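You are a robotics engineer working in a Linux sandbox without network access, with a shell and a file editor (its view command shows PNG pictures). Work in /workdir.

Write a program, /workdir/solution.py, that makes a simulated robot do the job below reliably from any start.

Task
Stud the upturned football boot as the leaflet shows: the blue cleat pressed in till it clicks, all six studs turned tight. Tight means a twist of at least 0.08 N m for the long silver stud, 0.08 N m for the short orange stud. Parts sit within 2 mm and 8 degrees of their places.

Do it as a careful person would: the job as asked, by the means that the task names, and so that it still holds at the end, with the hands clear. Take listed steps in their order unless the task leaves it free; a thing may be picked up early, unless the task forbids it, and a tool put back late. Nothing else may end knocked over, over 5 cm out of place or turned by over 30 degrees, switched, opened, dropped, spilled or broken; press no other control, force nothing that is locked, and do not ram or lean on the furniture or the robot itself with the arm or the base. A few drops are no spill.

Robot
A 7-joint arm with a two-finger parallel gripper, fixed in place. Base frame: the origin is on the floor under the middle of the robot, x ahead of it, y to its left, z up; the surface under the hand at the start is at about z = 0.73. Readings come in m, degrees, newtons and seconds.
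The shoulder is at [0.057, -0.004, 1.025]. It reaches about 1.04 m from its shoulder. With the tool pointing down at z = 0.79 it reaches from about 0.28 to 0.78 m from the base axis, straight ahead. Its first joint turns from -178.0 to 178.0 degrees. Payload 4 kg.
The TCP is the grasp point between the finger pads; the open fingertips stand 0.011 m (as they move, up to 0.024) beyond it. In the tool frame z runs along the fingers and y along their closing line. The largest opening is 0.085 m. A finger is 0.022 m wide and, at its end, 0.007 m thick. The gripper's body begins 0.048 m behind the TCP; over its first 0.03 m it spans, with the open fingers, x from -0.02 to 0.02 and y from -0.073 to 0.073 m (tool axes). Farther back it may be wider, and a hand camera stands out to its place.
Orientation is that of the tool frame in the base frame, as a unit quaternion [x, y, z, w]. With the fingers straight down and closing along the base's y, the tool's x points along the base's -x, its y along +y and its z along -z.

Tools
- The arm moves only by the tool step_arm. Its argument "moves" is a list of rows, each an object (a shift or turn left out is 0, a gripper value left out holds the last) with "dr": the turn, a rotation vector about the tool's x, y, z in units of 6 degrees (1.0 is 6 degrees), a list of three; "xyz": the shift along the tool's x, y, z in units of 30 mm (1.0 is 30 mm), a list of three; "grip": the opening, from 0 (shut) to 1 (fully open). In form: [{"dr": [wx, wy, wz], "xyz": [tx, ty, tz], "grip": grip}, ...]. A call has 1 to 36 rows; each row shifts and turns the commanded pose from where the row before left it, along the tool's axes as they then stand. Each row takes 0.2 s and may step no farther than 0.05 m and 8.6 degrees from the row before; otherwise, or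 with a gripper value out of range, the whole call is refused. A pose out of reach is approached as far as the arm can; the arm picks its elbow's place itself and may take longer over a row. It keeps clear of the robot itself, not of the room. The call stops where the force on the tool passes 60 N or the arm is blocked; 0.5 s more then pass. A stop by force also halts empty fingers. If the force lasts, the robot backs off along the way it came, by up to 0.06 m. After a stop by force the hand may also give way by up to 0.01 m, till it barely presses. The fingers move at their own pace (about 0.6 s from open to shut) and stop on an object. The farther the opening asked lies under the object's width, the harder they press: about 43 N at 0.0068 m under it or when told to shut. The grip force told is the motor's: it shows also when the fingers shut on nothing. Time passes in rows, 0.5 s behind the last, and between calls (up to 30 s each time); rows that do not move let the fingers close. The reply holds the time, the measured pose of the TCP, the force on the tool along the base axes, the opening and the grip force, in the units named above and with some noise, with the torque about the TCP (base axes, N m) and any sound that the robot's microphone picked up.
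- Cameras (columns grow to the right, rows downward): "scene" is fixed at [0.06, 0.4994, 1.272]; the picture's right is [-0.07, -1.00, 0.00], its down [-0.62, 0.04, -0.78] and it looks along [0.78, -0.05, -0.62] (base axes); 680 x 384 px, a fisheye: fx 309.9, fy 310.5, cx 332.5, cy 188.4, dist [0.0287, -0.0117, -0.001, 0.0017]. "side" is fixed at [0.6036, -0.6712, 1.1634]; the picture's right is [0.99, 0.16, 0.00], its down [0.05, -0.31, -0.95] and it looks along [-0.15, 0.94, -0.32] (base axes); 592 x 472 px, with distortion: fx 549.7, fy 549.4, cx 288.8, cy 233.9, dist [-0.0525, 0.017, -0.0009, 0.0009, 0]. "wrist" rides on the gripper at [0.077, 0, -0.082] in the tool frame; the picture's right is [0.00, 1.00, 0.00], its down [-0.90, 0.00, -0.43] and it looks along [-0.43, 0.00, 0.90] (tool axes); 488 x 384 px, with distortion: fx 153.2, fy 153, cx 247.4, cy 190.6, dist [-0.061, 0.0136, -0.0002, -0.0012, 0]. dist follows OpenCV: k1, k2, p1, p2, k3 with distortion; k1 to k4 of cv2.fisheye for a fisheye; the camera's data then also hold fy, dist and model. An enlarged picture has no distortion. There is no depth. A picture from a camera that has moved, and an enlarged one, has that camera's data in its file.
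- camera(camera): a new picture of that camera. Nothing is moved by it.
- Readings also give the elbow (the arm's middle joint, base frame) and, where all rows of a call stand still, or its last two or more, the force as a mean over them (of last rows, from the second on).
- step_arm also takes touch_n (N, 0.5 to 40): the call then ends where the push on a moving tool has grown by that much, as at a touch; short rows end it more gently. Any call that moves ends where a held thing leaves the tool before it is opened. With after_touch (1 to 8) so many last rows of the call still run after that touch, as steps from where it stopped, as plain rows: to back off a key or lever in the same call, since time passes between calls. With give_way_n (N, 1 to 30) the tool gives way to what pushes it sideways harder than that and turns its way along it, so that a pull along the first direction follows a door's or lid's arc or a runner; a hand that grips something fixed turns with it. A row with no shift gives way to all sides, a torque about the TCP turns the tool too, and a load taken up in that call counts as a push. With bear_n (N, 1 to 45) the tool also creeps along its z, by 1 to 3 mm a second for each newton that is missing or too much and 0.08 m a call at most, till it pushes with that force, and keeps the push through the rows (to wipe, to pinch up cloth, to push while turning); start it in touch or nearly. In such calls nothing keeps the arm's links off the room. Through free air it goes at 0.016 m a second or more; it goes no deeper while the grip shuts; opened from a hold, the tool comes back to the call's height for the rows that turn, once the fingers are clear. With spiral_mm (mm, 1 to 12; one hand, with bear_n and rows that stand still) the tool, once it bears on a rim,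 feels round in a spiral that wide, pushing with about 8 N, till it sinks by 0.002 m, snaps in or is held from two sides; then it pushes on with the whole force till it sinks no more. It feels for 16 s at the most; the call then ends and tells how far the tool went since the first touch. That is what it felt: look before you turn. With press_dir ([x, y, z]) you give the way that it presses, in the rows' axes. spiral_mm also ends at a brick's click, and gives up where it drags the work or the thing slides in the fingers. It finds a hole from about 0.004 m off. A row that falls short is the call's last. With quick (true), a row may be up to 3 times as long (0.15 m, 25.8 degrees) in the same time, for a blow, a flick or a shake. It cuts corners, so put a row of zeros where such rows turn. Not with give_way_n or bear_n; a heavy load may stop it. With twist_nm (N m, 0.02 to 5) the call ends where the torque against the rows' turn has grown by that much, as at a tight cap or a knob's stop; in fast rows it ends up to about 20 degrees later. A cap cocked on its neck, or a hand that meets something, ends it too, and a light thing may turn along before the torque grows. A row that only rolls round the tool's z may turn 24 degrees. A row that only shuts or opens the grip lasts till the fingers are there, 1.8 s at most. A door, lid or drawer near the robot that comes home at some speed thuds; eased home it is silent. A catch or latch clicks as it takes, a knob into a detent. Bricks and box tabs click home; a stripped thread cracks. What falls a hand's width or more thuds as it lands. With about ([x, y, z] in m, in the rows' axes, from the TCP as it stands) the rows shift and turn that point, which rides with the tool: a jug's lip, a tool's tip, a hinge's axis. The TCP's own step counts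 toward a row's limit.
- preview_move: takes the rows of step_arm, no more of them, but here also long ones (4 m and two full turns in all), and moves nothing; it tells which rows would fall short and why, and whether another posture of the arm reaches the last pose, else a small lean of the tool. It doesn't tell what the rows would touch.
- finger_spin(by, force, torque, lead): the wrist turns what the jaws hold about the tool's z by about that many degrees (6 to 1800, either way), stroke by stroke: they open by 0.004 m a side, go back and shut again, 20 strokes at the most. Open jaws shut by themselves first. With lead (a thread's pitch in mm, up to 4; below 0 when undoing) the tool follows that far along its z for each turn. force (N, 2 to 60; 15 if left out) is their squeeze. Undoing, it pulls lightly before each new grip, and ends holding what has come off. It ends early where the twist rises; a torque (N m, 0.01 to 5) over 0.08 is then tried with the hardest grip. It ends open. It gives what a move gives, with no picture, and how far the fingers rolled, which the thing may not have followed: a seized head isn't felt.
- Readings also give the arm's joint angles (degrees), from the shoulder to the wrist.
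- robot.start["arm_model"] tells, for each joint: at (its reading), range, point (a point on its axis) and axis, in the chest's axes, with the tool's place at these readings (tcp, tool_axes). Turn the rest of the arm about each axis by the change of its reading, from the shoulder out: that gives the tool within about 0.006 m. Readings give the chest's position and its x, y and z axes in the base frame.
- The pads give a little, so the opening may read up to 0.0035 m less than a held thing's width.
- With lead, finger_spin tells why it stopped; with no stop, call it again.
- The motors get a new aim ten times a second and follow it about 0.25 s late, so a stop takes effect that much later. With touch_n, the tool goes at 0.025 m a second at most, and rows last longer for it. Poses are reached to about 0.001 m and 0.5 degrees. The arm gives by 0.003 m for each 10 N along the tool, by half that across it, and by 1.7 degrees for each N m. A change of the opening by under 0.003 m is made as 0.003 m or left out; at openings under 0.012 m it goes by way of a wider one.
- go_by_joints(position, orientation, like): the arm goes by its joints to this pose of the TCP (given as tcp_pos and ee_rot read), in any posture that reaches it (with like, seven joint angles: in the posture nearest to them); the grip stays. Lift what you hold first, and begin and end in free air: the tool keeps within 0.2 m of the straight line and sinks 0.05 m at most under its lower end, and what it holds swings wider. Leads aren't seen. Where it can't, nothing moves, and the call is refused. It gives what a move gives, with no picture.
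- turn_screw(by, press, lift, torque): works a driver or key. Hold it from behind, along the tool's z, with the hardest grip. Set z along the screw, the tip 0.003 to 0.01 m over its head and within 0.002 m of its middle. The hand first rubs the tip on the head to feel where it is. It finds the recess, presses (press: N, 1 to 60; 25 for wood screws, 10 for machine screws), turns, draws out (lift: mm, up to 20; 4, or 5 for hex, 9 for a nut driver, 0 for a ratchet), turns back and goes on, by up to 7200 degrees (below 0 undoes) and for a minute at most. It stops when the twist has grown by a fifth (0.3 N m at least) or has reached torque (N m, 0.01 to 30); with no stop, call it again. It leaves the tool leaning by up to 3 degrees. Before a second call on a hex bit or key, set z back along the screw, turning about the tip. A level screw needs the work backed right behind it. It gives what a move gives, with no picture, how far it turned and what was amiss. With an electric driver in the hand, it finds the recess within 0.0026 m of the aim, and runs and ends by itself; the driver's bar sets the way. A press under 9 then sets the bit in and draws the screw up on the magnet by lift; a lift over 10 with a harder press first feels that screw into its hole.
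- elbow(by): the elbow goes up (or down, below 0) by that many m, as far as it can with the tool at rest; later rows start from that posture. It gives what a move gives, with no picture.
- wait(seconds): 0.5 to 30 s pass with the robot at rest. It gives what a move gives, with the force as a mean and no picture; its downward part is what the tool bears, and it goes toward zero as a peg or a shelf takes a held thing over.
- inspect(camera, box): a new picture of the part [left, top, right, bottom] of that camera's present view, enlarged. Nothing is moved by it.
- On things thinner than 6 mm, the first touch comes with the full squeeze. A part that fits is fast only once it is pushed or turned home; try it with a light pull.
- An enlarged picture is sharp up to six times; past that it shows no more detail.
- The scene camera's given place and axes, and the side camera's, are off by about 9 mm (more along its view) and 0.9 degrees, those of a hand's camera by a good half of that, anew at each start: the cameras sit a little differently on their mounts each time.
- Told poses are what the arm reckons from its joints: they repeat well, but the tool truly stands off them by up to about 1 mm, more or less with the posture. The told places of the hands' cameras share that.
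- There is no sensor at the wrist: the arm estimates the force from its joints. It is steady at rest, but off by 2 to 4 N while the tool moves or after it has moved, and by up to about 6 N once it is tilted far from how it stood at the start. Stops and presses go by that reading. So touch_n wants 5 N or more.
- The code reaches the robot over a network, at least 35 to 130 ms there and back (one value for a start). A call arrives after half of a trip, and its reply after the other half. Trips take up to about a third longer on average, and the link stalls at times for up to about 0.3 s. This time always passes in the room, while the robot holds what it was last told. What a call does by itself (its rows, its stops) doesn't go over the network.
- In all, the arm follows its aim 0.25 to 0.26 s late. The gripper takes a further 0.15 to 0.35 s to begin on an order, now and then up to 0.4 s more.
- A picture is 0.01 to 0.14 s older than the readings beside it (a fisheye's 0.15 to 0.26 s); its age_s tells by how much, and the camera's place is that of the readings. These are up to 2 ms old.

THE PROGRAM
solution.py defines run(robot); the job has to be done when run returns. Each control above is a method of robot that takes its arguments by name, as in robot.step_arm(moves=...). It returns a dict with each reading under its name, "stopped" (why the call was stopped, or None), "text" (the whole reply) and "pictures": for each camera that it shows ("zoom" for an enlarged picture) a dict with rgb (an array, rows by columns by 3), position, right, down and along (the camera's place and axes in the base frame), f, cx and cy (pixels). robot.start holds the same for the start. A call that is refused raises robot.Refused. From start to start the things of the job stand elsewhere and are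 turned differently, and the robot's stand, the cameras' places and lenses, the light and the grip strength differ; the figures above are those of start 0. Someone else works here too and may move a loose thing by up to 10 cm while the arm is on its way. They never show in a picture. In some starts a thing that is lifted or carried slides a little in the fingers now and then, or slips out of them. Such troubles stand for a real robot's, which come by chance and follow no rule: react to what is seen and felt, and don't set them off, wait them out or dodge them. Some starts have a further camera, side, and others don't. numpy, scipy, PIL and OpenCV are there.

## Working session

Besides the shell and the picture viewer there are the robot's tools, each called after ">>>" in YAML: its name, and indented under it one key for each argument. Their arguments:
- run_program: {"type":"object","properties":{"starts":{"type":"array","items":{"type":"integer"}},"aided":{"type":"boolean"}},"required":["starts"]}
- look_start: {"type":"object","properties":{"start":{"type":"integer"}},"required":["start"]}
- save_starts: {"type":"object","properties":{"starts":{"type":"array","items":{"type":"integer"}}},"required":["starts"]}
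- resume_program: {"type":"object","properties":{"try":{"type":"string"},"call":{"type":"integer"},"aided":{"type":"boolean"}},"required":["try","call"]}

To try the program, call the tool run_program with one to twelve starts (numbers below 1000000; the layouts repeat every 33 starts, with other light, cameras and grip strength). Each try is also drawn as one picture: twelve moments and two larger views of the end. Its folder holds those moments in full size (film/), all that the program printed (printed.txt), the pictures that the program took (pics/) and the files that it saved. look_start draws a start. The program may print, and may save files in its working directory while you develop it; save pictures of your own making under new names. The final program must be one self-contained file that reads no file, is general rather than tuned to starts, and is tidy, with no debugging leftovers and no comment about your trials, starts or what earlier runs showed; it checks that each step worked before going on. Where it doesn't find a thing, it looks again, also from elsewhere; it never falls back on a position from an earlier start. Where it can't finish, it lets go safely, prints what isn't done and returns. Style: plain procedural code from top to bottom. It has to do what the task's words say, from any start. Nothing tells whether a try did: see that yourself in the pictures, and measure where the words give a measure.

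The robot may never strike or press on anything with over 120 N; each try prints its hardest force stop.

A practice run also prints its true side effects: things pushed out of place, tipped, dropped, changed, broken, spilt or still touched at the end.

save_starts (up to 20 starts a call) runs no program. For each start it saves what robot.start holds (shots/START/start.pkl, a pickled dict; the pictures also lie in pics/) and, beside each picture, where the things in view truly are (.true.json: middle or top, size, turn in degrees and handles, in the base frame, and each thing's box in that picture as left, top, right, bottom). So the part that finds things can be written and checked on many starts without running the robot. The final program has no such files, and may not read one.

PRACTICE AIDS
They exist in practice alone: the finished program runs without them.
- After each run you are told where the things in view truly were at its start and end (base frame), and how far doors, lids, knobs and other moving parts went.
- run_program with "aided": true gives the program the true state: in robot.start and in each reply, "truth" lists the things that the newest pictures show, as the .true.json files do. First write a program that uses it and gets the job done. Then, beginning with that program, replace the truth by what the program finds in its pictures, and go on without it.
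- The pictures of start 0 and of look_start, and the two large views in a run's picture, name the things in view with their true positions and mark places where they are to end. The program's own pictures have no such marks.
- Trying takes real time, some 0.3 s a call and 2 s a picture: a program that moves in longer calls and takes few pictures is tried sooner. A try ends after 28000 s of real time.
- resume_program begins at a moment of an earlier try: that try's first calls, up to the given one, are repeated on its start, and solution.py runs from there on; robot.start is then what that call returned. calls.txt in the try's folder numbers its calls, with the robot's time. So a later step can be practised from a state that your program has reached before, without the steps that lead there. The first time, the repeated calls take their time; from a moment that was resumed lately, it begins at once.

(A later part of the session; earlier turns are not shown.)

```bash
cd /workdir && ls -la src dev && wc -l src/*.py && cat src/a_head.py src/b_arm.py
```

```text
dev:
total 200
drwxr-xr-x 2 agent agent  4096 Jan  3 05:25 .
drwxr-xr-x 9 agent agent  4096 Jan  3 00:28 ..
-rw-r--r-- 1 agent agent  5414 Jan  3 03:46 dbg.py
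-rw-r--r-- 1 agent agent   802 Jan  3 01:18 ed.py
-rw-r--r-- 1 agent agent  1316 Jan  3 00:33 f1.py
-rw-r--r-- 1 agent agent  1754 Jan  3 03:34 f2.py
-rw-r--r-- 1 agent agent  1833 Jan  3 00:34 f3.py
-rw-r--r-- 1 agent agent   905 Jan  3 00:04 geo.pkl
-rw-r--r-- 1 agent agent  2349 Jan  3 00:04 geo.py
-rw-r--r-- 1 agent agent  2163 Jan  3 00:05 geo2.py
-rw-r--r-- 1 agent agent   719 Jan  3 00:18 geo3.py
-rw-r--r-- 1 agent agent   593 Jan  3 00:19 geo4.pkl
-rw-r--r-- 1 agent agent   984 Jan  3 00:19 geo4.py
-rw-r--r-- 1 agent agent   490 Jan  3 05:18 h1.py
-rw-r--r-- 1 agent agent   620 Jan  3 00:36 h2.py
-rw-r--r-- 1 agent agent   830 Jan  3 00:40 h3.py
-rw-r--r-- 1 agent agent  2008 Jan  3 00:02 kin0.py
-rw-r--r-- 1 agent agent   728 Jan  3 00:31 l1.py
-rw-r--r-- 1 agent agent   330 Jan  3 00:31 l2.py
-rw-r--r-- 1 agent agent  2840 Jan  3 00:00 lib0.py
-rw-r--r-- 1 agent agent  1597 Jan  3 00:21 man0.py
-rwxr-xr-x 1 agent agent   211 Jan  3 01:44 mk.sh
-rw-r--r-- 1 agent agent  1329 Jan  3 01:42 o1.py
-rw-r--r-- 1 agent agent  1564 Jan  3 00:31 off.py
-rw-r--r-- 1 agent agent  1490 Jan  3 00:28 r1.py
-rw-r--r-- 1 agent agent  1065 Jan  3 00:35 r2.py
-rw-r--r-- 1 agent agent   692 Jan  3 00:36 r3.py
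-rw-r--r-- 1 agent agent   436 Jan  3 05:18 r4.py
-rw-r--r-- 1 agent agent 10814 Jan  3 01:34 racks.pkl
-rw-r--r-- 1 agent agent  2135 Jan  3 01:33 racks.py
-rw-r--r-- 1 agent agent   542 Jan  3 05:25 rs.py
-rw-r--r-- 1 agent agent  1454 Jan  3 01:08 s2.py
-rw-r--r-- 1 agent agent   444 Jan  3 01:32 s3.py
-rw-r--r-- 1 agent agent  1743 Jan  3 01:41 s4.py
-rw-r--r-- 1 agent agent   201 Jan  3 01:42 s5.py
-rw-r--r-- 1 agent agent  4365 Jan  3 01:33 sim.py
-rw-r--r-- 1 agent agent   484 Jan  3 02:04 t1.py
-rw-r--r-- 1 agent agent  1057 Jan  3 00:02 t2.py
-rw-r--r-- 1 agent agent   969 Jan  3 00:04 t3.py
-rw-r--r-- 1 agent agent  1026 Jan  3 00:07 t4.py
-rw-r--r-- 1 agent agent   684 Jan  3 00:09 t5.py
-rw-r--r-- 1 agent agent   508 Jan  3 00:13 t6.py
-rw-r--r-- 1 agent agent  1026 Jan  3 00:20 t7.py
-rw-r--r-- 1 agent agent   421 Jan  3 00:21 t8.py
-rwxr-xr-x 1 agent agent   275 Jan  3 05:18 tr.sh
-rw-r--r-- 1 agent agent   335 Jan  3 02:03 v1.py

src:
total 84
drwxr-xr-x 2 agent agent  4096 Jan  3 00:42 .
drwxr-xr-x 9 agent agent  4096 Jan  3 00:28 ..
-rw-r--r-- 1 agent agent  3885 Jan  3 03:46 a_head.py
-rw-r--r-- 1 agent agent 11991 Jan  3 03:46 b_arm.py
-rw-r--r-- 1 agent agent 11135 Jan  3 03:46 c_eye.py
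-rw-r--r-- 1 agent agent  8369 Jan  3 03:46 d_fit.py
-rw-r--r-- 1 agent agent  5342 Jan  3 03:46 e_find.py
-rw-r--r-- 1 agent agent  9451 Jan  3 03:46 f_plan.py
-rw-r--r-- 1 agent agent 15688 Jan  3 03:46 g_do.py
  111 src/a_head.py
  259 src/b_arm.py
  214 src/c_eye.py
  163 src/d_fit.py
   99 src/e_find.py
  181 src/f_plan.py
  364 src/g_do.py
 1391 total
"""Studs an upturned football boot: the cleat, then the heel studs, then the forefoot studs.

The parts lie loose on the bench. Each is first stood up in the wooden rack, then taken from above
and fitted. Only the hand's camera is used; its mount is measured on the holes of rack and sole.
Lengths are in m and angles in degrees. A pose is a 4 x 4 matrix in the base frame; a pose of the
hand has its origin midway between the ends of the nearly shut fingers.
"""
from functools import lru_cache
from itertools import product
from types import SimpleNamespace

import cv2
import numpy as np
from scipy.optimize import least_squares
from scipy.spatial import ConvexHull
from scipy.spatial.transform import Rotation

MM = 0.001
X, Y, Z = np.eye(3)
BENCH_Z = 0.73
FULL_OPENING = 0.085
FINGER_END = 0.0243

# The rack's frame: on its top, x towards the slot, y towards the boot.
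RACK_HEIGHT = 0.016
RACK_HOLES = np.array([[-0.138 + 0.046 * k, 0, 0] for k in range(6)])
RACK_SLOT = np.array([0.138, 0, 0])
RACK_HOLE_RADIUS = 0.0031

# The boot's frame: on the sole, x towards the toe. The first two sockets are the heel's.
SOLE_HEIGHT = 0.133
SOCKETS = np.array([[-92.7, 21.5, 0], [-92.7, -21.5, 0], [26.65, 29.9, 0], [26.65, -28.1, 0],
                    [92.9, 20.4, 0], [92.9, -26.6, 0]]) * MM
SOLE_SLOT = np.array([58.4, -0.9, 0]) * MM
SOCKET_RADIUS = 0.0049          # with its brass rim

CLEAT, SILVER, ORANGE = "blue cleat", "long silver stud", "short orange stud"
DOMES = {SILVER: [(7.7, 8.6), (6.6, 14.3), (5.3, 17.8), (4, 19)], ORANGE: [(7.6, 8.6), (6.35, 11.35), (4.1, 14)]}

# The ways in which a part can rest: tilt of its axis, roll about it, and the turn after which it looks the same.
RESTS = {CLEAT: [(90, 90, 360), (90, 0, 360), (180, 0, 180)],
         SILVER: [(90, 90, 360), (104, 90, 360), (180, 0, 60), (44, 90, 360)],
         ORANGE: [(90, 90, 360), (122, 90, 360), (180, 0, 60), (44, 90, 360)]}

JOBS = [(CLEAT, SOLE_SLOT)] + list(zip([SILVER] * 2 + [ORANGE] * 4, SOCKETS))
THREAD_PITCH = 0.0008
THREAD_TURN = (1500, 2900)      # the least and the most that a stud takes from the mouth of its socket to its seat
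LIGHT_GRIP = 0.0135             # with this grip, a twist of about 0.2 N m makes a stud's corners pry the fingers open
GOOD_FIT = 0.75
ATTEMPTS = 8

S = SimpleNamespace()


# ---------------------------------------------------------------- poses

def unit(vector):
    return vector / np.maximum(np.linalg.norm(vector, axis=-1, keepdims=True), 1e-12)


def turn(axis, degrees):
    return cv2.Rodrigues(np.asarray(axis, float) * np.radians(degrees))[0]


def pose(rotation=np.eye(3), place=(0, 0, 0)):
    result = np.eye(4)
    result[:3, :3], result[:3, 3] = rotation, place
    return result


def shifted(frame, by):
    return pose(frame[:3, :3], frame[:3, 3] + by)


def outward(frame, points):
    """Points given in a frame, as seen from outside it."""
    return np.asarray(points) @ frame[:3, :3].T + frame[:3, 3]


def inward(frame, points):
    return (np.asarray(points) - frame[:3, 3]) @ frame[:3, :3]


def bearing(vector):
    return np.degrees(np.arctan2(vector[1], vector[0]))


def wrapped(degrees, period=360):
    return (degrees + period / 2) % period - period / 2


def angle(a, b):
    return np.degrees(np.arccos(np.clip(unit(a) @ unit(b), -1, 1)))


def turn_between(a, b):
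    """The rotation vector from pose a to pose b, in the axes of a."""
    return Rotation.from_matrix(a[:3, :3].T @ b[:3, :3]).as_rotvec(degrees=True)


def blend(a, b, share):
    return pose(a[:3, :3] @ turn(turn_between(a, b), share), a[:3, 3] + share * (b[:3, 3] - a[:3, 3]))


def pointing(heading, pitch=0):
    """Fingers down, the camera's side towards heading; pitch swings the fingertips that way."""
    return turn(Z, heading) @ np.diag([1.0, -1, -1]) @ turn(Y, pitch)


def heading_of(hand):
    return bearing(np.cross(Z, hand[:3, 1]))

# ---------------------------------------------------------------- kinematics

def forward(joints):
    """The hand's pose and each joint's point and axis."""
    frame, points, axes = S.arm.chest, [], []
    for point, axis, change in zip(S.arm.points, S.arm.axes, joints - S.arm.at):
        points.append(outward(frame, point))
        axes.append(frame[:3, :3] @ axis)
        rotation = turn(axis, change)
        frame = frame @ pose(rotation, point - rotation @ point)
    return frame @ S.arm.hand, np.array(points), np.array(axes)


def solve_joints(goal, joints):
    """Joint angles for a pose, from a first guess, with the elbow kept up; None if out of reach."""
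    stiffness = np.array([0.01, 0.01, 1, 0.01, 0.06, 0.01, 0.01])
    eased = np.array([0, 0, 1, 0, 1, 0, 0])
    for step in range(30):
        hand, points, axes = forward(joints)
        miss = np.r_[goal[:3, 3] - hand[:3, 3], 0.3 * hand[:3, :3] @ np.radians(turn_between(hand, goal))]
        if step > 12 and np.linalg.norm(miss) < 0.0003:
            return joints
        jacobian = np.c_[np.cross(axes, hand[:3, 3] - points), 0.3 * axes].T * np.pi / 180
        give = jacobian.T / stiffness[:, None]
        relax = -0.4 * eased * joints * (step < 12)
        change = relax + give @ np.linalg.solve(jacobian @ give + 1e-7 * np.eye(6), miss - jacobian @ relax)
        joints = np.clip(joints + change * min(1, 25 / (np.abs(change).max() + 1e-9)), *S.arm.limits)
    return None


def is_sound(joints):
    """Whether a posture has the elbow up, play in the wrist and the arm's links off the room."""
    return joints is not None and (np.abs(joints[2::2]) < [55, 125, 166]).all() and arm_room(joints) > 0


def posture(goal):
    """A sound posture for a pose, or None."""
    wrist = goal[:3, 3] - S.arm.hand_length * goal[:3, 2] - S.arm.shoulder
    if np.hypot(*wrist[:2]) < 0.16 or np.linalg.norm(wrist) > 0.735:
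        return None
    roll = wrapped(heading_of(goal) - bearing(wrist))
    found = [solve_joints(goal, np.array([bearing(wrist), 40, 0, 90, 0, bend, roll])) for bend in (50, -40)]
    return min(filter(is_sound, found), key=lambda joints: abs(joints[4]) + 0.7 * abs(joints[6]), default=None)


# ---------------------------------------------------------------- room

def block(frame, xs, ys, zs):
    """A box given by its spans in a frame, in mm: its own frame and half sizes."""
    spans = np.array([xs, ys, zs]) * MM
    return frame @ pose(place=spans.mean(1)), np.ptp(spans, axis=1) / 2


def robot_stand():
    return [block(pose(), (-160, 175), (-160, 235), (0, 745)), block(pose(), (-125, -35), (115, 205), (700, 1600))]


def supports():
    """Boxes on whose tops a part can lie, the bench first."""
    return [block(S.rack, (-660, 800), (-61, 280), (-76, -16)),
            block(S.rack, (-162, 162), (-17.5, 17.5), (-30, 0)),
            block(S.boot, (-135, 135), (-55, 55), (-150, -123)),                    # the plate under the boot
            block(S.boot, (-134, 20), (-42, 42), (-123, 0)),                        # heel and last
            block(S.boot, (0, 110), (-52, 52), (-75, 0)),                           # forefoot
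            block(S.boot, (100, 134), (-40, 36), (-55, 0))]                         # toe


def furniture():
    """Boxes round the bench and all that stands on and near it."""
    if S.leaflet is None:
        leaflet = block(S.rack, (-650, -130), (-60, 265), (-20, 260))
    else:
        leaflet = block(S.leaflet, (-430, 4), (-5, 170), (-3, 312))
    return supports() + robot_stand() + [
        leaflet,
        block(S.boot, (-40, -22), (-46, 53), (-123, 5)),                            # strap
        block(S.rack, (-900, 900), (265, 400), (-60, 900)),                         # wall
        block(S.rack, (258, 322), (5, 150), (-30, 12)),                             # block of heel tips
        block(S.rack, (345, 600), (5, 265), (-30, 160)),                            # shoes on their stand
        block(S.rack, (-1200, -650), (-90, 280), (-700, 1200))]                     # shelves


def gaps(points, boxes):
    """Each point's distance from the nearest box; below 0 inside one."""
    points, nearest = np.transpose(points), 1.0
    for frame, half in boxes:
        out = np.abs(frame[:3, :3].T @ (points - frame[:3, 3:])) - half[:, None]
        nearest = np.minimum(nearest, np.sqrt((np.maximum(out, 0) ** 2).sum(0)) + np.minimum(out.max(0), 0))
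    return nearest


def lattice(xs, ys, zs, pitch):
    """Points that fill a box given in mm."""
    ticks = [np.linspace(a, b, int(np.ceil((b - a) / pitch)) + 1) for a, b in (xs, ys, zs)]
    return np.array(list(product(*ticks))) * MM


def hand_shape(opening):
    """Points on the hand at an opening, and the room that each wants round it."""
    key = round(opening / MM)
    if key not in S.hand_shapes:
        y = key / 2
        end = np.sqrt(57.5 ** 2 - (y - 5.5) ** 2) - 57.4
        finger = [(lattice((-11, 11), (y, y + 7), (end - 18, 0), 4), 0.5),
                  (lattice((-7, 7), (y + 7, y + 12), (end - 20, end - 4), 5), 0.5),
                  (lattice((-11, 11), (y, y + 14), (end - 38, end - 18), 8), 2),
                  (lattice((-19, 19), (y, y + 32), (end - 58, end - 38), 12), 3),
                  (lattice((-20, 20), (0, 24 + 0.6 * y), (-125, -58), 14), 4),
                  (lattice((-9, 9), (30, 50 + 0.55 * y), (-80, -58), 14), 4),
                  (lattice((-14, 14), (30, 61 + 0.3 * y), (-115, -80), 14), 4)]
        ring = np.array([turn(Z, a) @ X for a in range(0, 360, 20)])
        pieces = finger + [(points * [1, -1, 1], room) for points, room in finger] + [
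            (np.vstack([(ring * (39 if z > -160 else 46) + z * Z) * MM for z in range(-118, -300, -18)]), 6),
            (lattice((-58, -30), (-17, 17), (-145, -100), 15), 6),                  # box opposite the camera
            (lattice((66, 104), (-15, 15), (-138, -98), 15), 7),                    # camera
            (lattice((40, 66), (-8, 8), (-150, -120), 15), 6),                      # its bracket
            (lattice((40, 82), (-46, 46), (-192, -162), 16), 6)]                    # housing on the wrist
        S.hand_shapes[key] = (np.vstack([points for points, _ in pieces]),
                              np.concatenate([np.full(len(points), room * MM) for points, room in pieces]))
    return S.hand_shapes[key]


def hand_room(hand, opening, boxes):
    points, wanted = hand_shape(opening)
    return (gaps(outward(hand, points), boxes) - wanted).min()


def arm_room(joints):
    points = forward(joints)[1]
    spine = np.vstack([np.linspace(points[a], points[b], 8) for a, b in ((1, 3), (3, 5), (5, 6))])
    return gaps(spine, S.boxes).min() - 0.062


def box_round(part):
    return pose(part.pose[:3, :3], middle(part)), np.ptp(shape(part.kind).corners, axis=0) / 2


def obstacles(but=None):
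    """The furniture and all parts on the bench or the boot, but for one."""
    return S.boxes + [box_round(part) for part in S.parts + S.fitted if part is not but]


# ---------------------------------------------------------------- moving

def expect(condition, trouble):
    if not condition:
        raise RuntimeError(trouble)


def note(reply):
    """Takes the readings over from a reply."""
    S.hand = pose(Rotation.from_quat(reply["ee_rot"]).as_matrix(), reply["tcp_pos"]) @ pose(place=FINGER_END * Z)
    S.joints, S.width, S.squeeze = np.array(reply["joint angles"]), reply["width"], reply["finger_force"]
    heard = reply["text"].partition("heard:")[2].split("\n")[0]
    S.clicked = S.clicked or "snap" in heard or "click" in heard
    if reply["stopped"] or np.linalg.norm(S.hand[:3, 3] - S.aim[:3, 3]) > 0.02:
        S.aim = S.hand
    return reply


def rest():
    return note(S.robot.step_arm(moves=[{}]))


def grip(opening):
    return note(S.robot.step_arm(moves=[{"grip": float(opening / FULL_OPENING)}]))


def follow(way, **options):
    """Moves the hand through some poses, a row to each. Rows count to 0.1 mm and 0.01 degrees."""
    tool, rows = S.aim @ pose(place=-FINGER_END * Z), []
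    for hand in way:
        shift, rotation = inward(tool, outward(hand, -FINGER_END * Z)).round(4), turn_between(tool, hand).round(2)
        rows.append({"xyz": (shift / 0.03).tolist(), "dr": (rotation / 6).tolist()})
        tool = tool @ pose(turn(rotation, 1), shift)
    reply = S.robot.step_arm(moves=rows, **options)
    S.aim = tool @ pose(place=FINGER_END * Z)
    return note(reply)


def slide(goal, stride=0.015, **options):
    """Moves the hand along a straight line."""
    count = int(np.clip(np.ceil(max(np.linalg.norm(goal[:3, 3] - S.aim[:3, 3]) / stride,
                                    np.linalg.norm(turn_between(S.aim, goal)) / 8)), 1, 36))
    return follow([blend(S.aim, goal, (k + 1) / count) for k in range(count)], **options)


def settle(goal, within=0.0004):
    """Slides to a pose in free air and takes out what the arm misses it by."""
    slide(goal, 0.008)
    for _ in range(5):
        miss = goal[:3, 3] - S.hand[:3, 3]
        if np.linalg.norm(miss * [1, 1, 0.5]) < within:
            break
        S.aim = shifted(S.aim, -0.7 * miss)
        slide(goal)


def swing(goal, joints):
    """Moves the arm by its joints, or along a straight line where the robot finds no way for that."""
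    try:
        reply = S.robot.go_by_joints(position=outward(goal, -FINGER_END * Z).tolist(), like=joints.tolist(),
                                     orientation=Rotation.from_matrix(goal[:3, :3]).as_quat().tolist())
        S.aim = goal
        note(reply)
    except S.robot.Refused:
        reply = slide(goal, 0.03)
    expect(not reply["stopped"], f"the arm was stopped on its way: {reply['stopped']}")


def swing_is_clear(first, last, boxes):
    """Whether the way between two postures is free, and keeps a carried part over the bench."""
    for joints in np.linspace(first, last, int(np.abs((last - first) * [3, 3, 2, 3, 1, 2, 1]).max() / 5) + 3)[1:]:
        hand = forward(joints)[0]
        if hand_room(hand, S.width, boxes) < 0.002 or arm_room(joints) < 0:
            return False
        if S.held is not None:
            place = outward(hand, middle(S.held))
            if gaps([place], boxes)[0] < 0.017 or inward(S.rack, place)[1] < min(
                    -0.025, inward(S.rack, forward(first)[0][:3, 3])[1] - 0.015):
                return False
    return True


def route(goal):
    """The lowest free way to a pose, as a list of poses with their postures, or None."""
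    last, boxes = posture(goal), obstacles()
    if last is None or hand_room(goal, S.width, boxes) < 0.002:
        return None
    for (level, front), legs in product(((0, 1), (0.07, 1), (0.07, 0.03), (0.07, -0.015), (0.12, 0.03), (0.175, 1),
                                         (0.175, 0.03), (0.24, 0.03), (0.32, 0.02)), (1, 2, 4)):
        ends = [shifted(end, max(0, BENCH_Z + level - end[2, 3]) * Z
                        - max(0, inward(S.rack, end[:3, 3])[1] - front) * S.rack[:3, 1]) for end in (S.aim, goal)]
        stops = []
        for share in np.linspace(0, 1, legs + 1):
            guess, stop = S.joints + share * (last - S.joints), blend(*ends, share)
            if 0 < share < 1:
                stop[:3, :3] = forward(guess)[0][:3, :3]
            if not any(np.allclose(stop, end, atol=0.004) for end in (S.aim, goal)):
                stops.append((stop, guess))
        way, joints = [], S.joints
        for stop, guess in stops + [(goal, last)]:
            following = last if stop is goal else solve_joints(stop, guess)
            if following is None or not swing_is_clear(joints, following, boxes):
                break
            way.append((stop, following))
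            joints = following
        else:
            return way
    return None


def travel(goal):
    """Goes to a pose round the obstacles; tells whether there was a way."""
    way = route(goal)
    for stop, joints in way or []:
        swing(stop, joints)
    return way is not None
```

```bash
cd /workdir && cat src/c_eye.py src/d_fit.py
```

```text
# ---------------------------------------------------------------- pictures

def told_frame(picture):
    axes = np.array([picture["right"], picture["down"], picture["along"]]).T
    return pose(Rotation.from_matrix(axes).as_matrix(), picture["position"])


def enlarge(pixel, times):
    """An enlarged picture of the hand camera's view round a pixel."""
    size = np.array(S.lens["rgb"].shape[1::-1])
    half = size / times / 2
    pixel = np.clip(pixel, half, size - half)
    picture = S.robot.inspect(camera="wrist", box=np.r_[pixel - half, pixel + half].tolist())["pictures"]["zoom"]
    return SimpleNamespace(rgb=np.asarray(picture["rgb"], np.float32), told=told_frame(picture), f=picture["f"],
                           centre=np.array([picture["cx"], picture["cy"]]) - 0.5, hand=S.hand, width=S.width)


def look(point, times=6):
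    """An enlarged picture round a point of the room."""
    lens = S.lens
    matrix = np.array([[lens["f"], 0, lens["cx"]], [0, lens.get("fy", lens["f"]), lens["cy"]], [0, 0, 1]])
    ray = inward(S.hand @ S.mount @ S.mount_error, point)
    pixel = cv2.projectPoints(ray[None], np.zeros(3), np.zeros(3), matrix, np.array(lens.get("dist", np.zeros(5))))[0]
    return enlarge(pixel.ravel(), times)


def eye(view):
    return view.told @ S.mount_error


def project(view, points):
    rays = inward(eye(view), points)
    return rays[..., :2] / np.maximum(rays[..., 2:], 0.01) * view.f * S.focal_error + view.centre


def on_level(view, pixels, z):
    """Where the rays through pixels meet the level z."""
    flat = (np.asarray(pixels) - view.centre) / (view.f * S.focal_error)
    camera = eye(view)
    rays = np.concatenate([flat, np.ones_like(flat[..., :1])], -1) @ camera[:3, :3].T
    return camera[:3, 3] + rays * (z - camera[2, 3]) / np.minimum(rays[..., 2:], -0.05)


def sample(image, pixels, border=cv2.BORDER_REPLICATE):
    return cv2.remap(image, np.clip(pixels, -9999, 9999).astype(np.float32), None, cv2.INTER_LINEAR, borderMode=border)


def in_picture(view, pixels, rim=3):
    return np.all((pixels > rim) & (pixels < np.array(view.rgb.shape[1::-1]) - 1 - rim), axis=-1)


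def viewpoint(point, heading, pitch, distance, above=0):
    """The hand's pose that has a point at a distance from the camera, by an angle above its axis."""
    camera = pose(pointing(heading, pitch)) @ S.mount @ S.mount_error
    return pose(pointing(heading, pitch), point - outward(camera, distance * turn(X, above) @ Z))


# ---------------------------------------------------------------- rack, boot and the camera's mount

def dark_spots(view, middle, reach, radius, pitch):
    """Middles of the round dark holes in a level square round a point, the clearest first."""
    rim = int(round(1.55 * radius / pitch))
    ticks = np.arange(-int(reach / pitch) - rim, int(reach / pitch) + rim + 1) * pitch
    places = middle + ticks[None, :, None] * X + ticks[:, None, None] * Y
    pixels = project(view, places)
    flat = sample(np.ascontiguousarray(view.rgb[..., 2]), pixels)
    disc = np.clip(np.hypot(*np.mgrid[-rim:rim + 1, -rim:rim + 1]) - radius / pitch + 0.5, 0, 1).astype(np.float32)
    likeness = cv2.matchTemplate(flat, disc, cv2.TM_CCOEFF_NORMED)
    inside, around = (cv2.matchTemplate(flat, mask / mask.sum(), cv2.TM_CCORR) for mask in (1 - disc, disc))
    seen = cv2.erode(in_picture(view, pixels).astype(np.uint8), np.ones_like(disc, np.uint8))[rim:-rim, rim:-rim]
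    peaks = ((likeness == cv2.dilate(likeness, np.ones_like(disc, np.uint8))) & (likeness > 0.76)
             & (inside < 0.75 * around) & (around > 30) & (seen > 0))
    spots = []
    for row, column in sorted(np.argwhere(peaks[1:-1, 1:-1]) + 1, key=lambda at: -likeness[tuple(at)]):
        lines = np.array([likeness[row, column - 1:column + 2], likeness[row - 1:row + 2, column]])
        offset = (lines[:, 2] - lines[:, 0]) / (2 * lines @ [-1, 2, -1] + 1e-9)
        spots.append(places[row + rim, column + rim] + np.r_[offset, 0] * pitch)
    return spots


def hole_near(view, place, radius, reach=0.004):
    spots = dark_spots(view, place, reach, radius, 0.0002)
    return spots[0] if spots else None


def match_holes(spots, pattern):
    """The level frame in which all holes of a pattern fall on spots, or None."""
    spots, best, least = np.reshape(spots, (-1, 3)), None, 0.0035
    span = pattern[-1] - pattern[0]
    scales = np.linalg.norm(spots[:, None] - spots, axis=2) / np.linalg.norm(span)
    for first, last in np.argwhere(np.abs(scales - 1) < 0.07):
        rotation = turn(Z, bearing(spots[last] - spots[first]) - bearing(span))
        holes = spots[first] + scales[first, last] * (pattern - pattern[0]) @ rotation.T
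        miss = np.linalg.norm(holes[:, None] - spots, axis=2).min(1)
        if np.sort(miss)[-1] < least:
            best, least = pose(rotation, holes.mean(0) - rotation @ pattern.mean(0)), np.sort(miss)[-1]
    return best


def find_boot():
    """Searches the bench from above, from several places if need be, for the six sockets of the sole."""
    slide(shifted(S.aim, max(0, BENCH_Z + 0.38 - S.aim[2, 3]) * Z), 0.03)
    first = np.clip(bearing(S.hand[:3, 3] - S.arm.shoulder), -30, 30)
    size = np.array(S.lens["rgb"].shape[1::-1])
    for heading, reach in ((first, 0.39), (0, 0.42), (-45, 0.40), (45, 0.40), (-20, 0.46), (20, 0.46)):
        goal = pose(pointing(heading, 30), S.arm.shoulder * (X + Y) + reach * turn(Z, heading) @ X + (BENCH_Z + 0.38) * Z)
        joints = posture(goal)
        if joints is None:
            continue
        swing(goal, joints)
        spots = []
        for tile in product((0.5, 0.3, 0.7, 0.12, 0.88), (0.3, 0.5, 0.12)):
            view = enlarge(size * tile, 3.5)
            middle = on_level(view, size / 2, BENCH_Z + SOLE_HEIGHT)
            spots += dark_spots(view, middle, 0.3, SOCKET_RADIUS, 0.0008)[:40]
            boot = match_holes(spots, SOCKETS)
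            if boot is not None:
                return boot
    return None


def fit_mount(views, reach):
    """Fits the camera's mount and the places of rack and boot to the holes in the pictures.

    Tells how many holes of the rack and of the boot agree with the fit.
    """
    found = []
    for view, (index, (frame, holes, radius)) in product(views, enumerate(
            ((S.rack, RACK_HOLES, RACK_HOLE_RADIUS), (S.boot, SOCKETS, SOCKET_RADIUS)))):
        for hole in holes[in_picture(view, project(view, outward(frame, holes)))]:
            spot = hole_near(view, outward(frame, hole), radius, reach)
            if spot is not None:
                found.append((view, index, hole, project(view, spot), np.linalg.norm(spot - eye(view)[:3, 3]) / view.f))
    if not found:
        return 0, 0

    def misses(values):
        S.mount_error, S.focal_error = pose(turn(values[3:6], 1), values[:3] * MM), 1 + values[6] / 100
        S.rack, S.boot = frames = [pose(turn(Z, v[3]), v[:3] * MM) for v in (values[7:11], values[11:])]
        seen = [(project(view, outward(frames[index], hole)) - pixel) * scale / MM
                for view, index, hole, pixel, scale in found]
        expected = [(S.rack[2, 3] - BENCH_Z - RACK_HEIGHT) / 0.001,
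                    (S.boot[2, 3] - S.rack[2, 3] - SOLE_HEIGHT + RACK_HEIGHT) / 0.005]
        return np.concatenate(seen + [values[:7] / [20, 20, 20, 2, 2, 2, 1], expected])

    start = np.r_[S.mount_error[:3, 3] / MM, turn_between(pose(), S.mount_error), 100 * (S.focal_error - 1),
                  S.rack[:3, 3] / MM, bearing(S.rack[:3, 0]), S.boot[:3, 3] / MM, bearing(S.boot[:3, 0])]
    left = misses(least_squares(misses, start, loss="soft_l1", f_scale=0.5, max_nfev=60).x)
    agree = np.linalg.norm(left[:2 * len(found)].reshape(-1, 2), axis=1) < 1
    return np.bincount([entry[1] for entry in found], agree, 2)


def find_leaflet():
    """Finds the leaning leaflet by its pale rim; its frame is at the lower corner next to the boot."""
    view = look(outward(S.rack, [-0.23, 0.05, 0.02]), 2)
    paleness = np.log(cv2.GaussianBlur(view.rgb[..., 2], None, 1) + 12)
    along = np.arange(0.01, 0.26, 0.01)[:, None]
    inner, outer = (np.vstack([-along * X + gap * Z, along * Z - gap * X]) for gap in (0.003, -0.003))
    places = outward(S.rack, [-0.2, 0.03, 0.002 - RACK_HEIGHT] + spaced([X, Y], 0.12, 0.003))
    best = 0.5 if S.leaflet is None else 0.7
    for yaw in range(-12, 13):
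        rotation = S.rack[:3, :3] @ turn(Z, yaw) @ turn(X, -29)
        pixels = [project(view, places[:, None] + rim @ rotation.T) for rim in (inner, outer)]
        steps = np.tanh((sample(paleness, pixels[0]) - sample(paleness, pixels[1])) / 0.3) * in_picture(view, pixels[1])
        scores = np.sqrt(np.maximum(steps.reshape(len(places), 2, -1).mean(2), 0).prod(1))
        if scores.max() > best:
            best, S.leaflet = scores.max(), pose(rotation, places[scores.argmax()])
    S.boxes = furniture()
    return best


def measure_bench():
    """Finds boot, rack and leaflet, and measures them and the camera's mount from several sides."""
    S.boot = find_boot()
    expect(S.boot is not None, "the boot was not found")
    S.rack = S.boot @ pose(place=[0, -0.158, RACK_HEIGHT - SOLE_HEIGHT])
    S.boxes, views = furniture(), []
    for x, y, heading, pitch, distance in ((0, 0.07, 90, 25, 0.38), (0, 0.06, 0, 20, 0.37), (-0.02, 0.05, -75, 5, 0.36),
                                           (-0.03, 0, -60, 0, 0.2), (0, 0, 20, 15, 0.19), (0.05, 0, 100, 40, 0.2)):
        aim = outward(S.rack, [x, y, 0])
        if not any(travel(viewpoint(aim, bearing(S.rack[:3, 0]) + heading + other, pitch, distance, 5))
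                   for other in (0, 25, -25, -70)):
            continue
        rest()
        if y > 0:
            views += [look(outward(frame, [along, 0, 0]), times) for frame, along, times in (
                (S.rack, -0.09, 5), (S.rack, 0.05, 5), (S.boot, -0.09, 5), (S.boot, 0.06, 4))]
        else:
            views.append(look(aim, 2.6))
        fit_mount(views, 0.016)
        if S.leaflet is None:
            find_leaflet()
    expect(min(fit_mount(views, 0.003)) >= 8, "the holes of the rack and the boot could not be measured")
    S.boxes = furniture()


def set_up(robot):
    start = robot.start
    model = start["arm_model"]
    vars(S).clear()
    S.robot, S.aim, S.held, S.parts, S.fitted, S.hand_shapes, S.clicked = robot, pose(), None, [], [], {}, False
    note(start)
    S.lens = start["pictures"]["wrist"]
    S.mount, S.mount_error, S.focal_error = np.linalg.inv(S.hand) @ told_frame(S.lens), pose(), 1.0
    S.arm = SimpleNamespace(
        chest=pose(np.array(start["chest axes"]).T, start["chest position"]), at=np.array(model["at"]),
        points=np.array(model["point"]), axes=unit(np.array(model["axis"])),
        limits=(np.array(model["range"]) + [4, -4]).T,
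        hand=pose(np.array(model["tool_axes"]).T, model["tcp"]) @ pose(place=FINGER_END * Z))
    S.arm.shoulder = outward(S.arm.chest, S.arm.points[0] * (X + Y) + S.arm.points[1] * Z)
    S.arm.hand_length = np.linalg.norm(S.arm.hand[:3, 3] - S.arm.points[5])
    S.boxes, S.leaflet, S.setbacks, S.chance = robot_stand(), None, 0, np.random.default_rng(0)


# ---------------------------------------------------------------- the parts' shapes and their poses in a picture

def lathed(profile, corners=20):
    return np.array([turn(Z, 360 * k / corners) @ [r, 0, z] for r, z in profile for k in range(corners)]) * MM


def mirrored(corners):
    return np.array([np.multiply(corner, (x, y, 1)) for corner in corners for x in (-1, 1) for y in (-1, 1)]) * MM


@lru_cache
def shape(kind):
    """A part as convex solids, with its edges cut into short bits.

    The origin is the middle of the face that seats on the sole; the thread or tang points along -z.
    """
    if kind == CLEAT:
        ball = lathed([(2.5 * np.cos(a), 2.5 * np.sin(a)) for a in np.radians(range(-90, 91, 30))], 12)
        solids = [mirrored([(7.1, 1.8, 0), (7.1, 1.8, -5), (5.9, 1.7, -7)]),
                  (mirrored([(7.9, 3.35, 2.5), (7.9, 3.35, 9.45)])[:, None] + ball).reshape(-1, 3)]
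    else:
        solids = [lathed([(2.35, 0), (2.35, -5.4), (1.8, -6)]), lathed([(9.24, 0), (9.24, 8.6)], 6), lathed(DOMES[kind])]
    hulls, bits = [ConvexHull(solid) for solid in solids], []
    for hull in hulls:
        for (face, corner), other in np.ndenumerate(hull.neighbors):
            normals = hull.equations[[face, other], :3]
            if face < other and normals[0] @ normals[1] < 0.9999:
                a, b = hull.points[np.delete(hull.simplices[face], corner)]
                count = int(np.linalg.norm(b - a) / 0.0015) + 1
                bits += [[a + (b - a) * (k + 0.5) / count, (b - a) / count, *normals] for k in range(count)]
    solids = [hull.points[hull.vertices] for hull in hulls]
    corners = np.vstack(solids)
    return SimpleNamespace(solids=solids, corners=corners, middle=(corners.min(0) + corners.max(0)) / 2,
                           bits=np.array(bits), planes=[np.unique(hull.equations.round(6), axis=0) for hull in hulls])


def middle(part):
    return outward(part.pose, shape(part.kind).middle)


def resting(kind, rotation, place, level):
    """The pose of a part that lies on a level with its middle over a place."""
    origin = place - rotation @ shape(kind).middle
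    return pose(rotation, np.r_[origin[:2], level - (shape(kind).corners @ rotation[2]).min()])


def behind(planes, points, camera):
    """Which points a convex solid hides from the camera."""
    height, rate = points @ planes[:, :3].T + planes[:, 3] + 0.0001, (camera - points) @ planes[:, :3].T + 1e-12
    crossing = -height / rate
    return np.where(rate < 0, crossing, 0).max(1, initial=0) < np.where(rate > 0, crossing, 1).min(1, initial=1)


def hidden(boxes, points, camera):
    result = np.zeros(len(points), bool)
    for frame, half in boxes:
        planes = np.c_[np.r_[np.eye(3), -np.eye(3)], -np.r_[half, half]]
        result |= behind(planes, inward(frame, points), inward(frame, camera))
    return result


def fingers(view):
    y = view.width / 2 / MM + 0.7
    return [block(view.hand, (-11.5, 11.5), ys, (-70, 0.5)) for ys in ((y, y + 15), (-y - 15, -y))]


def is_sunk(points):
    return gaps(points, S.boxes[1:6]) < -0.0005


def visible_edges(view, kind, frame):
    """Middles and spans of the bits of a part's outline and creases that the camera sees."""
    camera = eye(view)[:3, 3]
    points, spans, first, second = shape(kind).bits.transpose(1, 0, 2)
    sight = inward(frame, camera) - points
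    facing = [(normals * sight).sum(1) > 0 for normals in (first, second)]
    shown = (facing[0] != facing[1]) | (facing[0] & ((first * second).sum(1) < 0.75))
    points, spans = points[shown], spans[shown]
    shown = ~hidden(fingers(view), outward(frame, points), camera) & ~is_sunk(outward(frame, points))
    for planes in shape(kind).planes:
        shown &= ~behind(planes, points, inward(frame, camera))
    return outward(frame, points[shown]), spans[shown] @ frame[:3, :3].T


def edge_field(view, near, spread):
    """The picture's edges as doubled directions, faint and strong ones alike, smeared over a spread in m."""
    scale = view.f / np.linalg.norm(near - eye(view)[:3, 3])
    fine = max(0.8, 0.0002 * scale)
    smooth = np.log(cv2.GaussianBlur(view.rgb, None, fine) + 12) * fine * 2.5 / 8
    across, down = cv2.Sobel(smooth, -1, 1, 0), cv2.Sobel(smooth, -1, 0, 1)
    field = np.dstack([(down ** 2 - across ** 2).sum(2), -2 * (across * down).sum(2)])
    field /= 2 * (cv2.GaussianBlur((across ** 2 + down ** 2).sum(2), None, 3 * fine) + 0.0015)[..., None]
    return cv2.GaussianBlur(field, None, max(0.3, spread * scale))


def edge_match(view, field, kind, frame, shifts):
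    """How well a part's edges fall on those in the picture, for each of some shifts."""
    points, spans = visible_edges(view, kind, frame)
    if len(points) < 10:
        return np.zeros(len(shifts))
    pixels = project(view, points)
    steps = (project(view, points + spans) - pixels) @ [1, 1j]
    outline = cv2.arcLength(cv2.convexHull(pixels.astype(np.float32)), True)
    doubled = steps ** 2 / (np.abs(steps) + 1e-9) / np.sqrt(np.abs(steps).sum() * outline)
    seen = sample(field, project(view, points + shifts[:, None]), cv2.BORDER_CONSTANT)
    return (seen * np.c_[doubled.real, doubled.imag]).sum((1, 2))


def blue_patch(view, near):
    """A picture of half the size: 1 where it is blue round a point, -1 where it shows wood or something pale."""
    red, _, blue = np.log(cv2.pyrDown(view.rgb) + 12).transpose(2, 0, 1)
    reach = 0.025 * view.f / np.linalg.norm(near - eye(view)[:3, 3])
    close = np.linalg.norm(2 * np.indices(red.shape)[::-1].transpose(1, 2, 0) - project(view, near), axis=2) < reach
    limit = np.where(red > np.log(100), 0.3, -0.05)
    return (np.clip((blue - red - 0.35) / 0.2, 0, 1) * close - np.clip((limit - blue + red) / 0.15, 0, 1)).astype(np.float32)


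def patch_mismatch(view, patch, kind, frame, shifts):
    """The blue outside a part's silhouette and the ground inside it, as a share of its area, for each of some shifts."""
    solids = [outward(frame, solid) for solid in shape(kind).solids]
    if is_sunk(solids[0].mean(0)[None])[0]:
        solids = solids[1:]
    outlines = [project(view, solid) / 2 for solid in solids]
    corner = np.vstack(outlines).min(0) - 2
    size = np.minimum(np.ptp(np.vstack(outlines), axis=0) + 5, 300).astype(int)
    fine = np.zeros(4 * size[::-1], np.float32)
    for outline in outlines:
        cv2.fillConvexPoly(fine, cv2.convexHull((4 * (outline - corner) + 2).astype(np.int32)), 1)
    mask = cv2.resize(fine, tuple(size), interpolation=cv2.INTER_AREA)
    covered = cv2.filter2D(patch, -1, mask, anchor=(0, 0), borderType=cv2.BORDER_CONSTANT)
    centre = outward(frame, shape(kind).middle)
    corners = corner + (project(view, centre + shifts) - project(view, centre)) / 2
    return (np.maximum(patch, 0).sum() - sample(covered, corners[None], cv2.BORDER_CONSTANT)[0]) / mask.sum()


def spaced(directions, reach, step):
    ticks = np.arange(-int(reach / step), int(reach / step) + 1) * step
    return np.array(list(product(ticks, repeat=len(directions)))) @ np.array(directions)


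def turned_about(frame, pivot, axis, degrees):
    rotation = turn(axis, degrees)
    return pose(rotation, pivot - rotation @ pivot) @ frame


def fit_pose(view, kind, guesses, directions, reach, axis=None):
    """The best pose near any guess, shifted along directions and turned about an axis, and how well it fits."""
    def best(frame):
        scores = edge_match(view, field, kind, frame, shifts)
        if kind == CLEAT:
            scores += 0.4 - 3 * patch_mismatch(view, patch, kind, frame, shifts)
        return shifted(frame, shifts[scores.argmax()]), scores.max()

    near = outward(guesses[0], shape(kind).middle)
    patch, field, shifts = blue_patch(view, near), edge_field(view, near, 0.0005), spaced(directions, reach, 0.0007)
    fits = [best(guess) for guess in guesses]
    for keep, step in ((10, 0.0004), (5, 0.0002), (3, 0.0001)):
        field, shifts = edge_field(view, near, step / 2), spaced(directions, 2.1 * step, step)
        turns = [(Z, 0)] if axis is None else [(axis, k * step / 0.00014) for k in range(-2, 3)]
        fits = [max((best(turned_about(frame, outward(frame, shape(kind).middle), *by)) for by in turns),
                    key=lambda fit: fit[1]) for frame, _ in sorted(fits, key=lambda fit: -fit[1])[:keep]]
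    return max(fits, key=lambda fit: fit[1])
```

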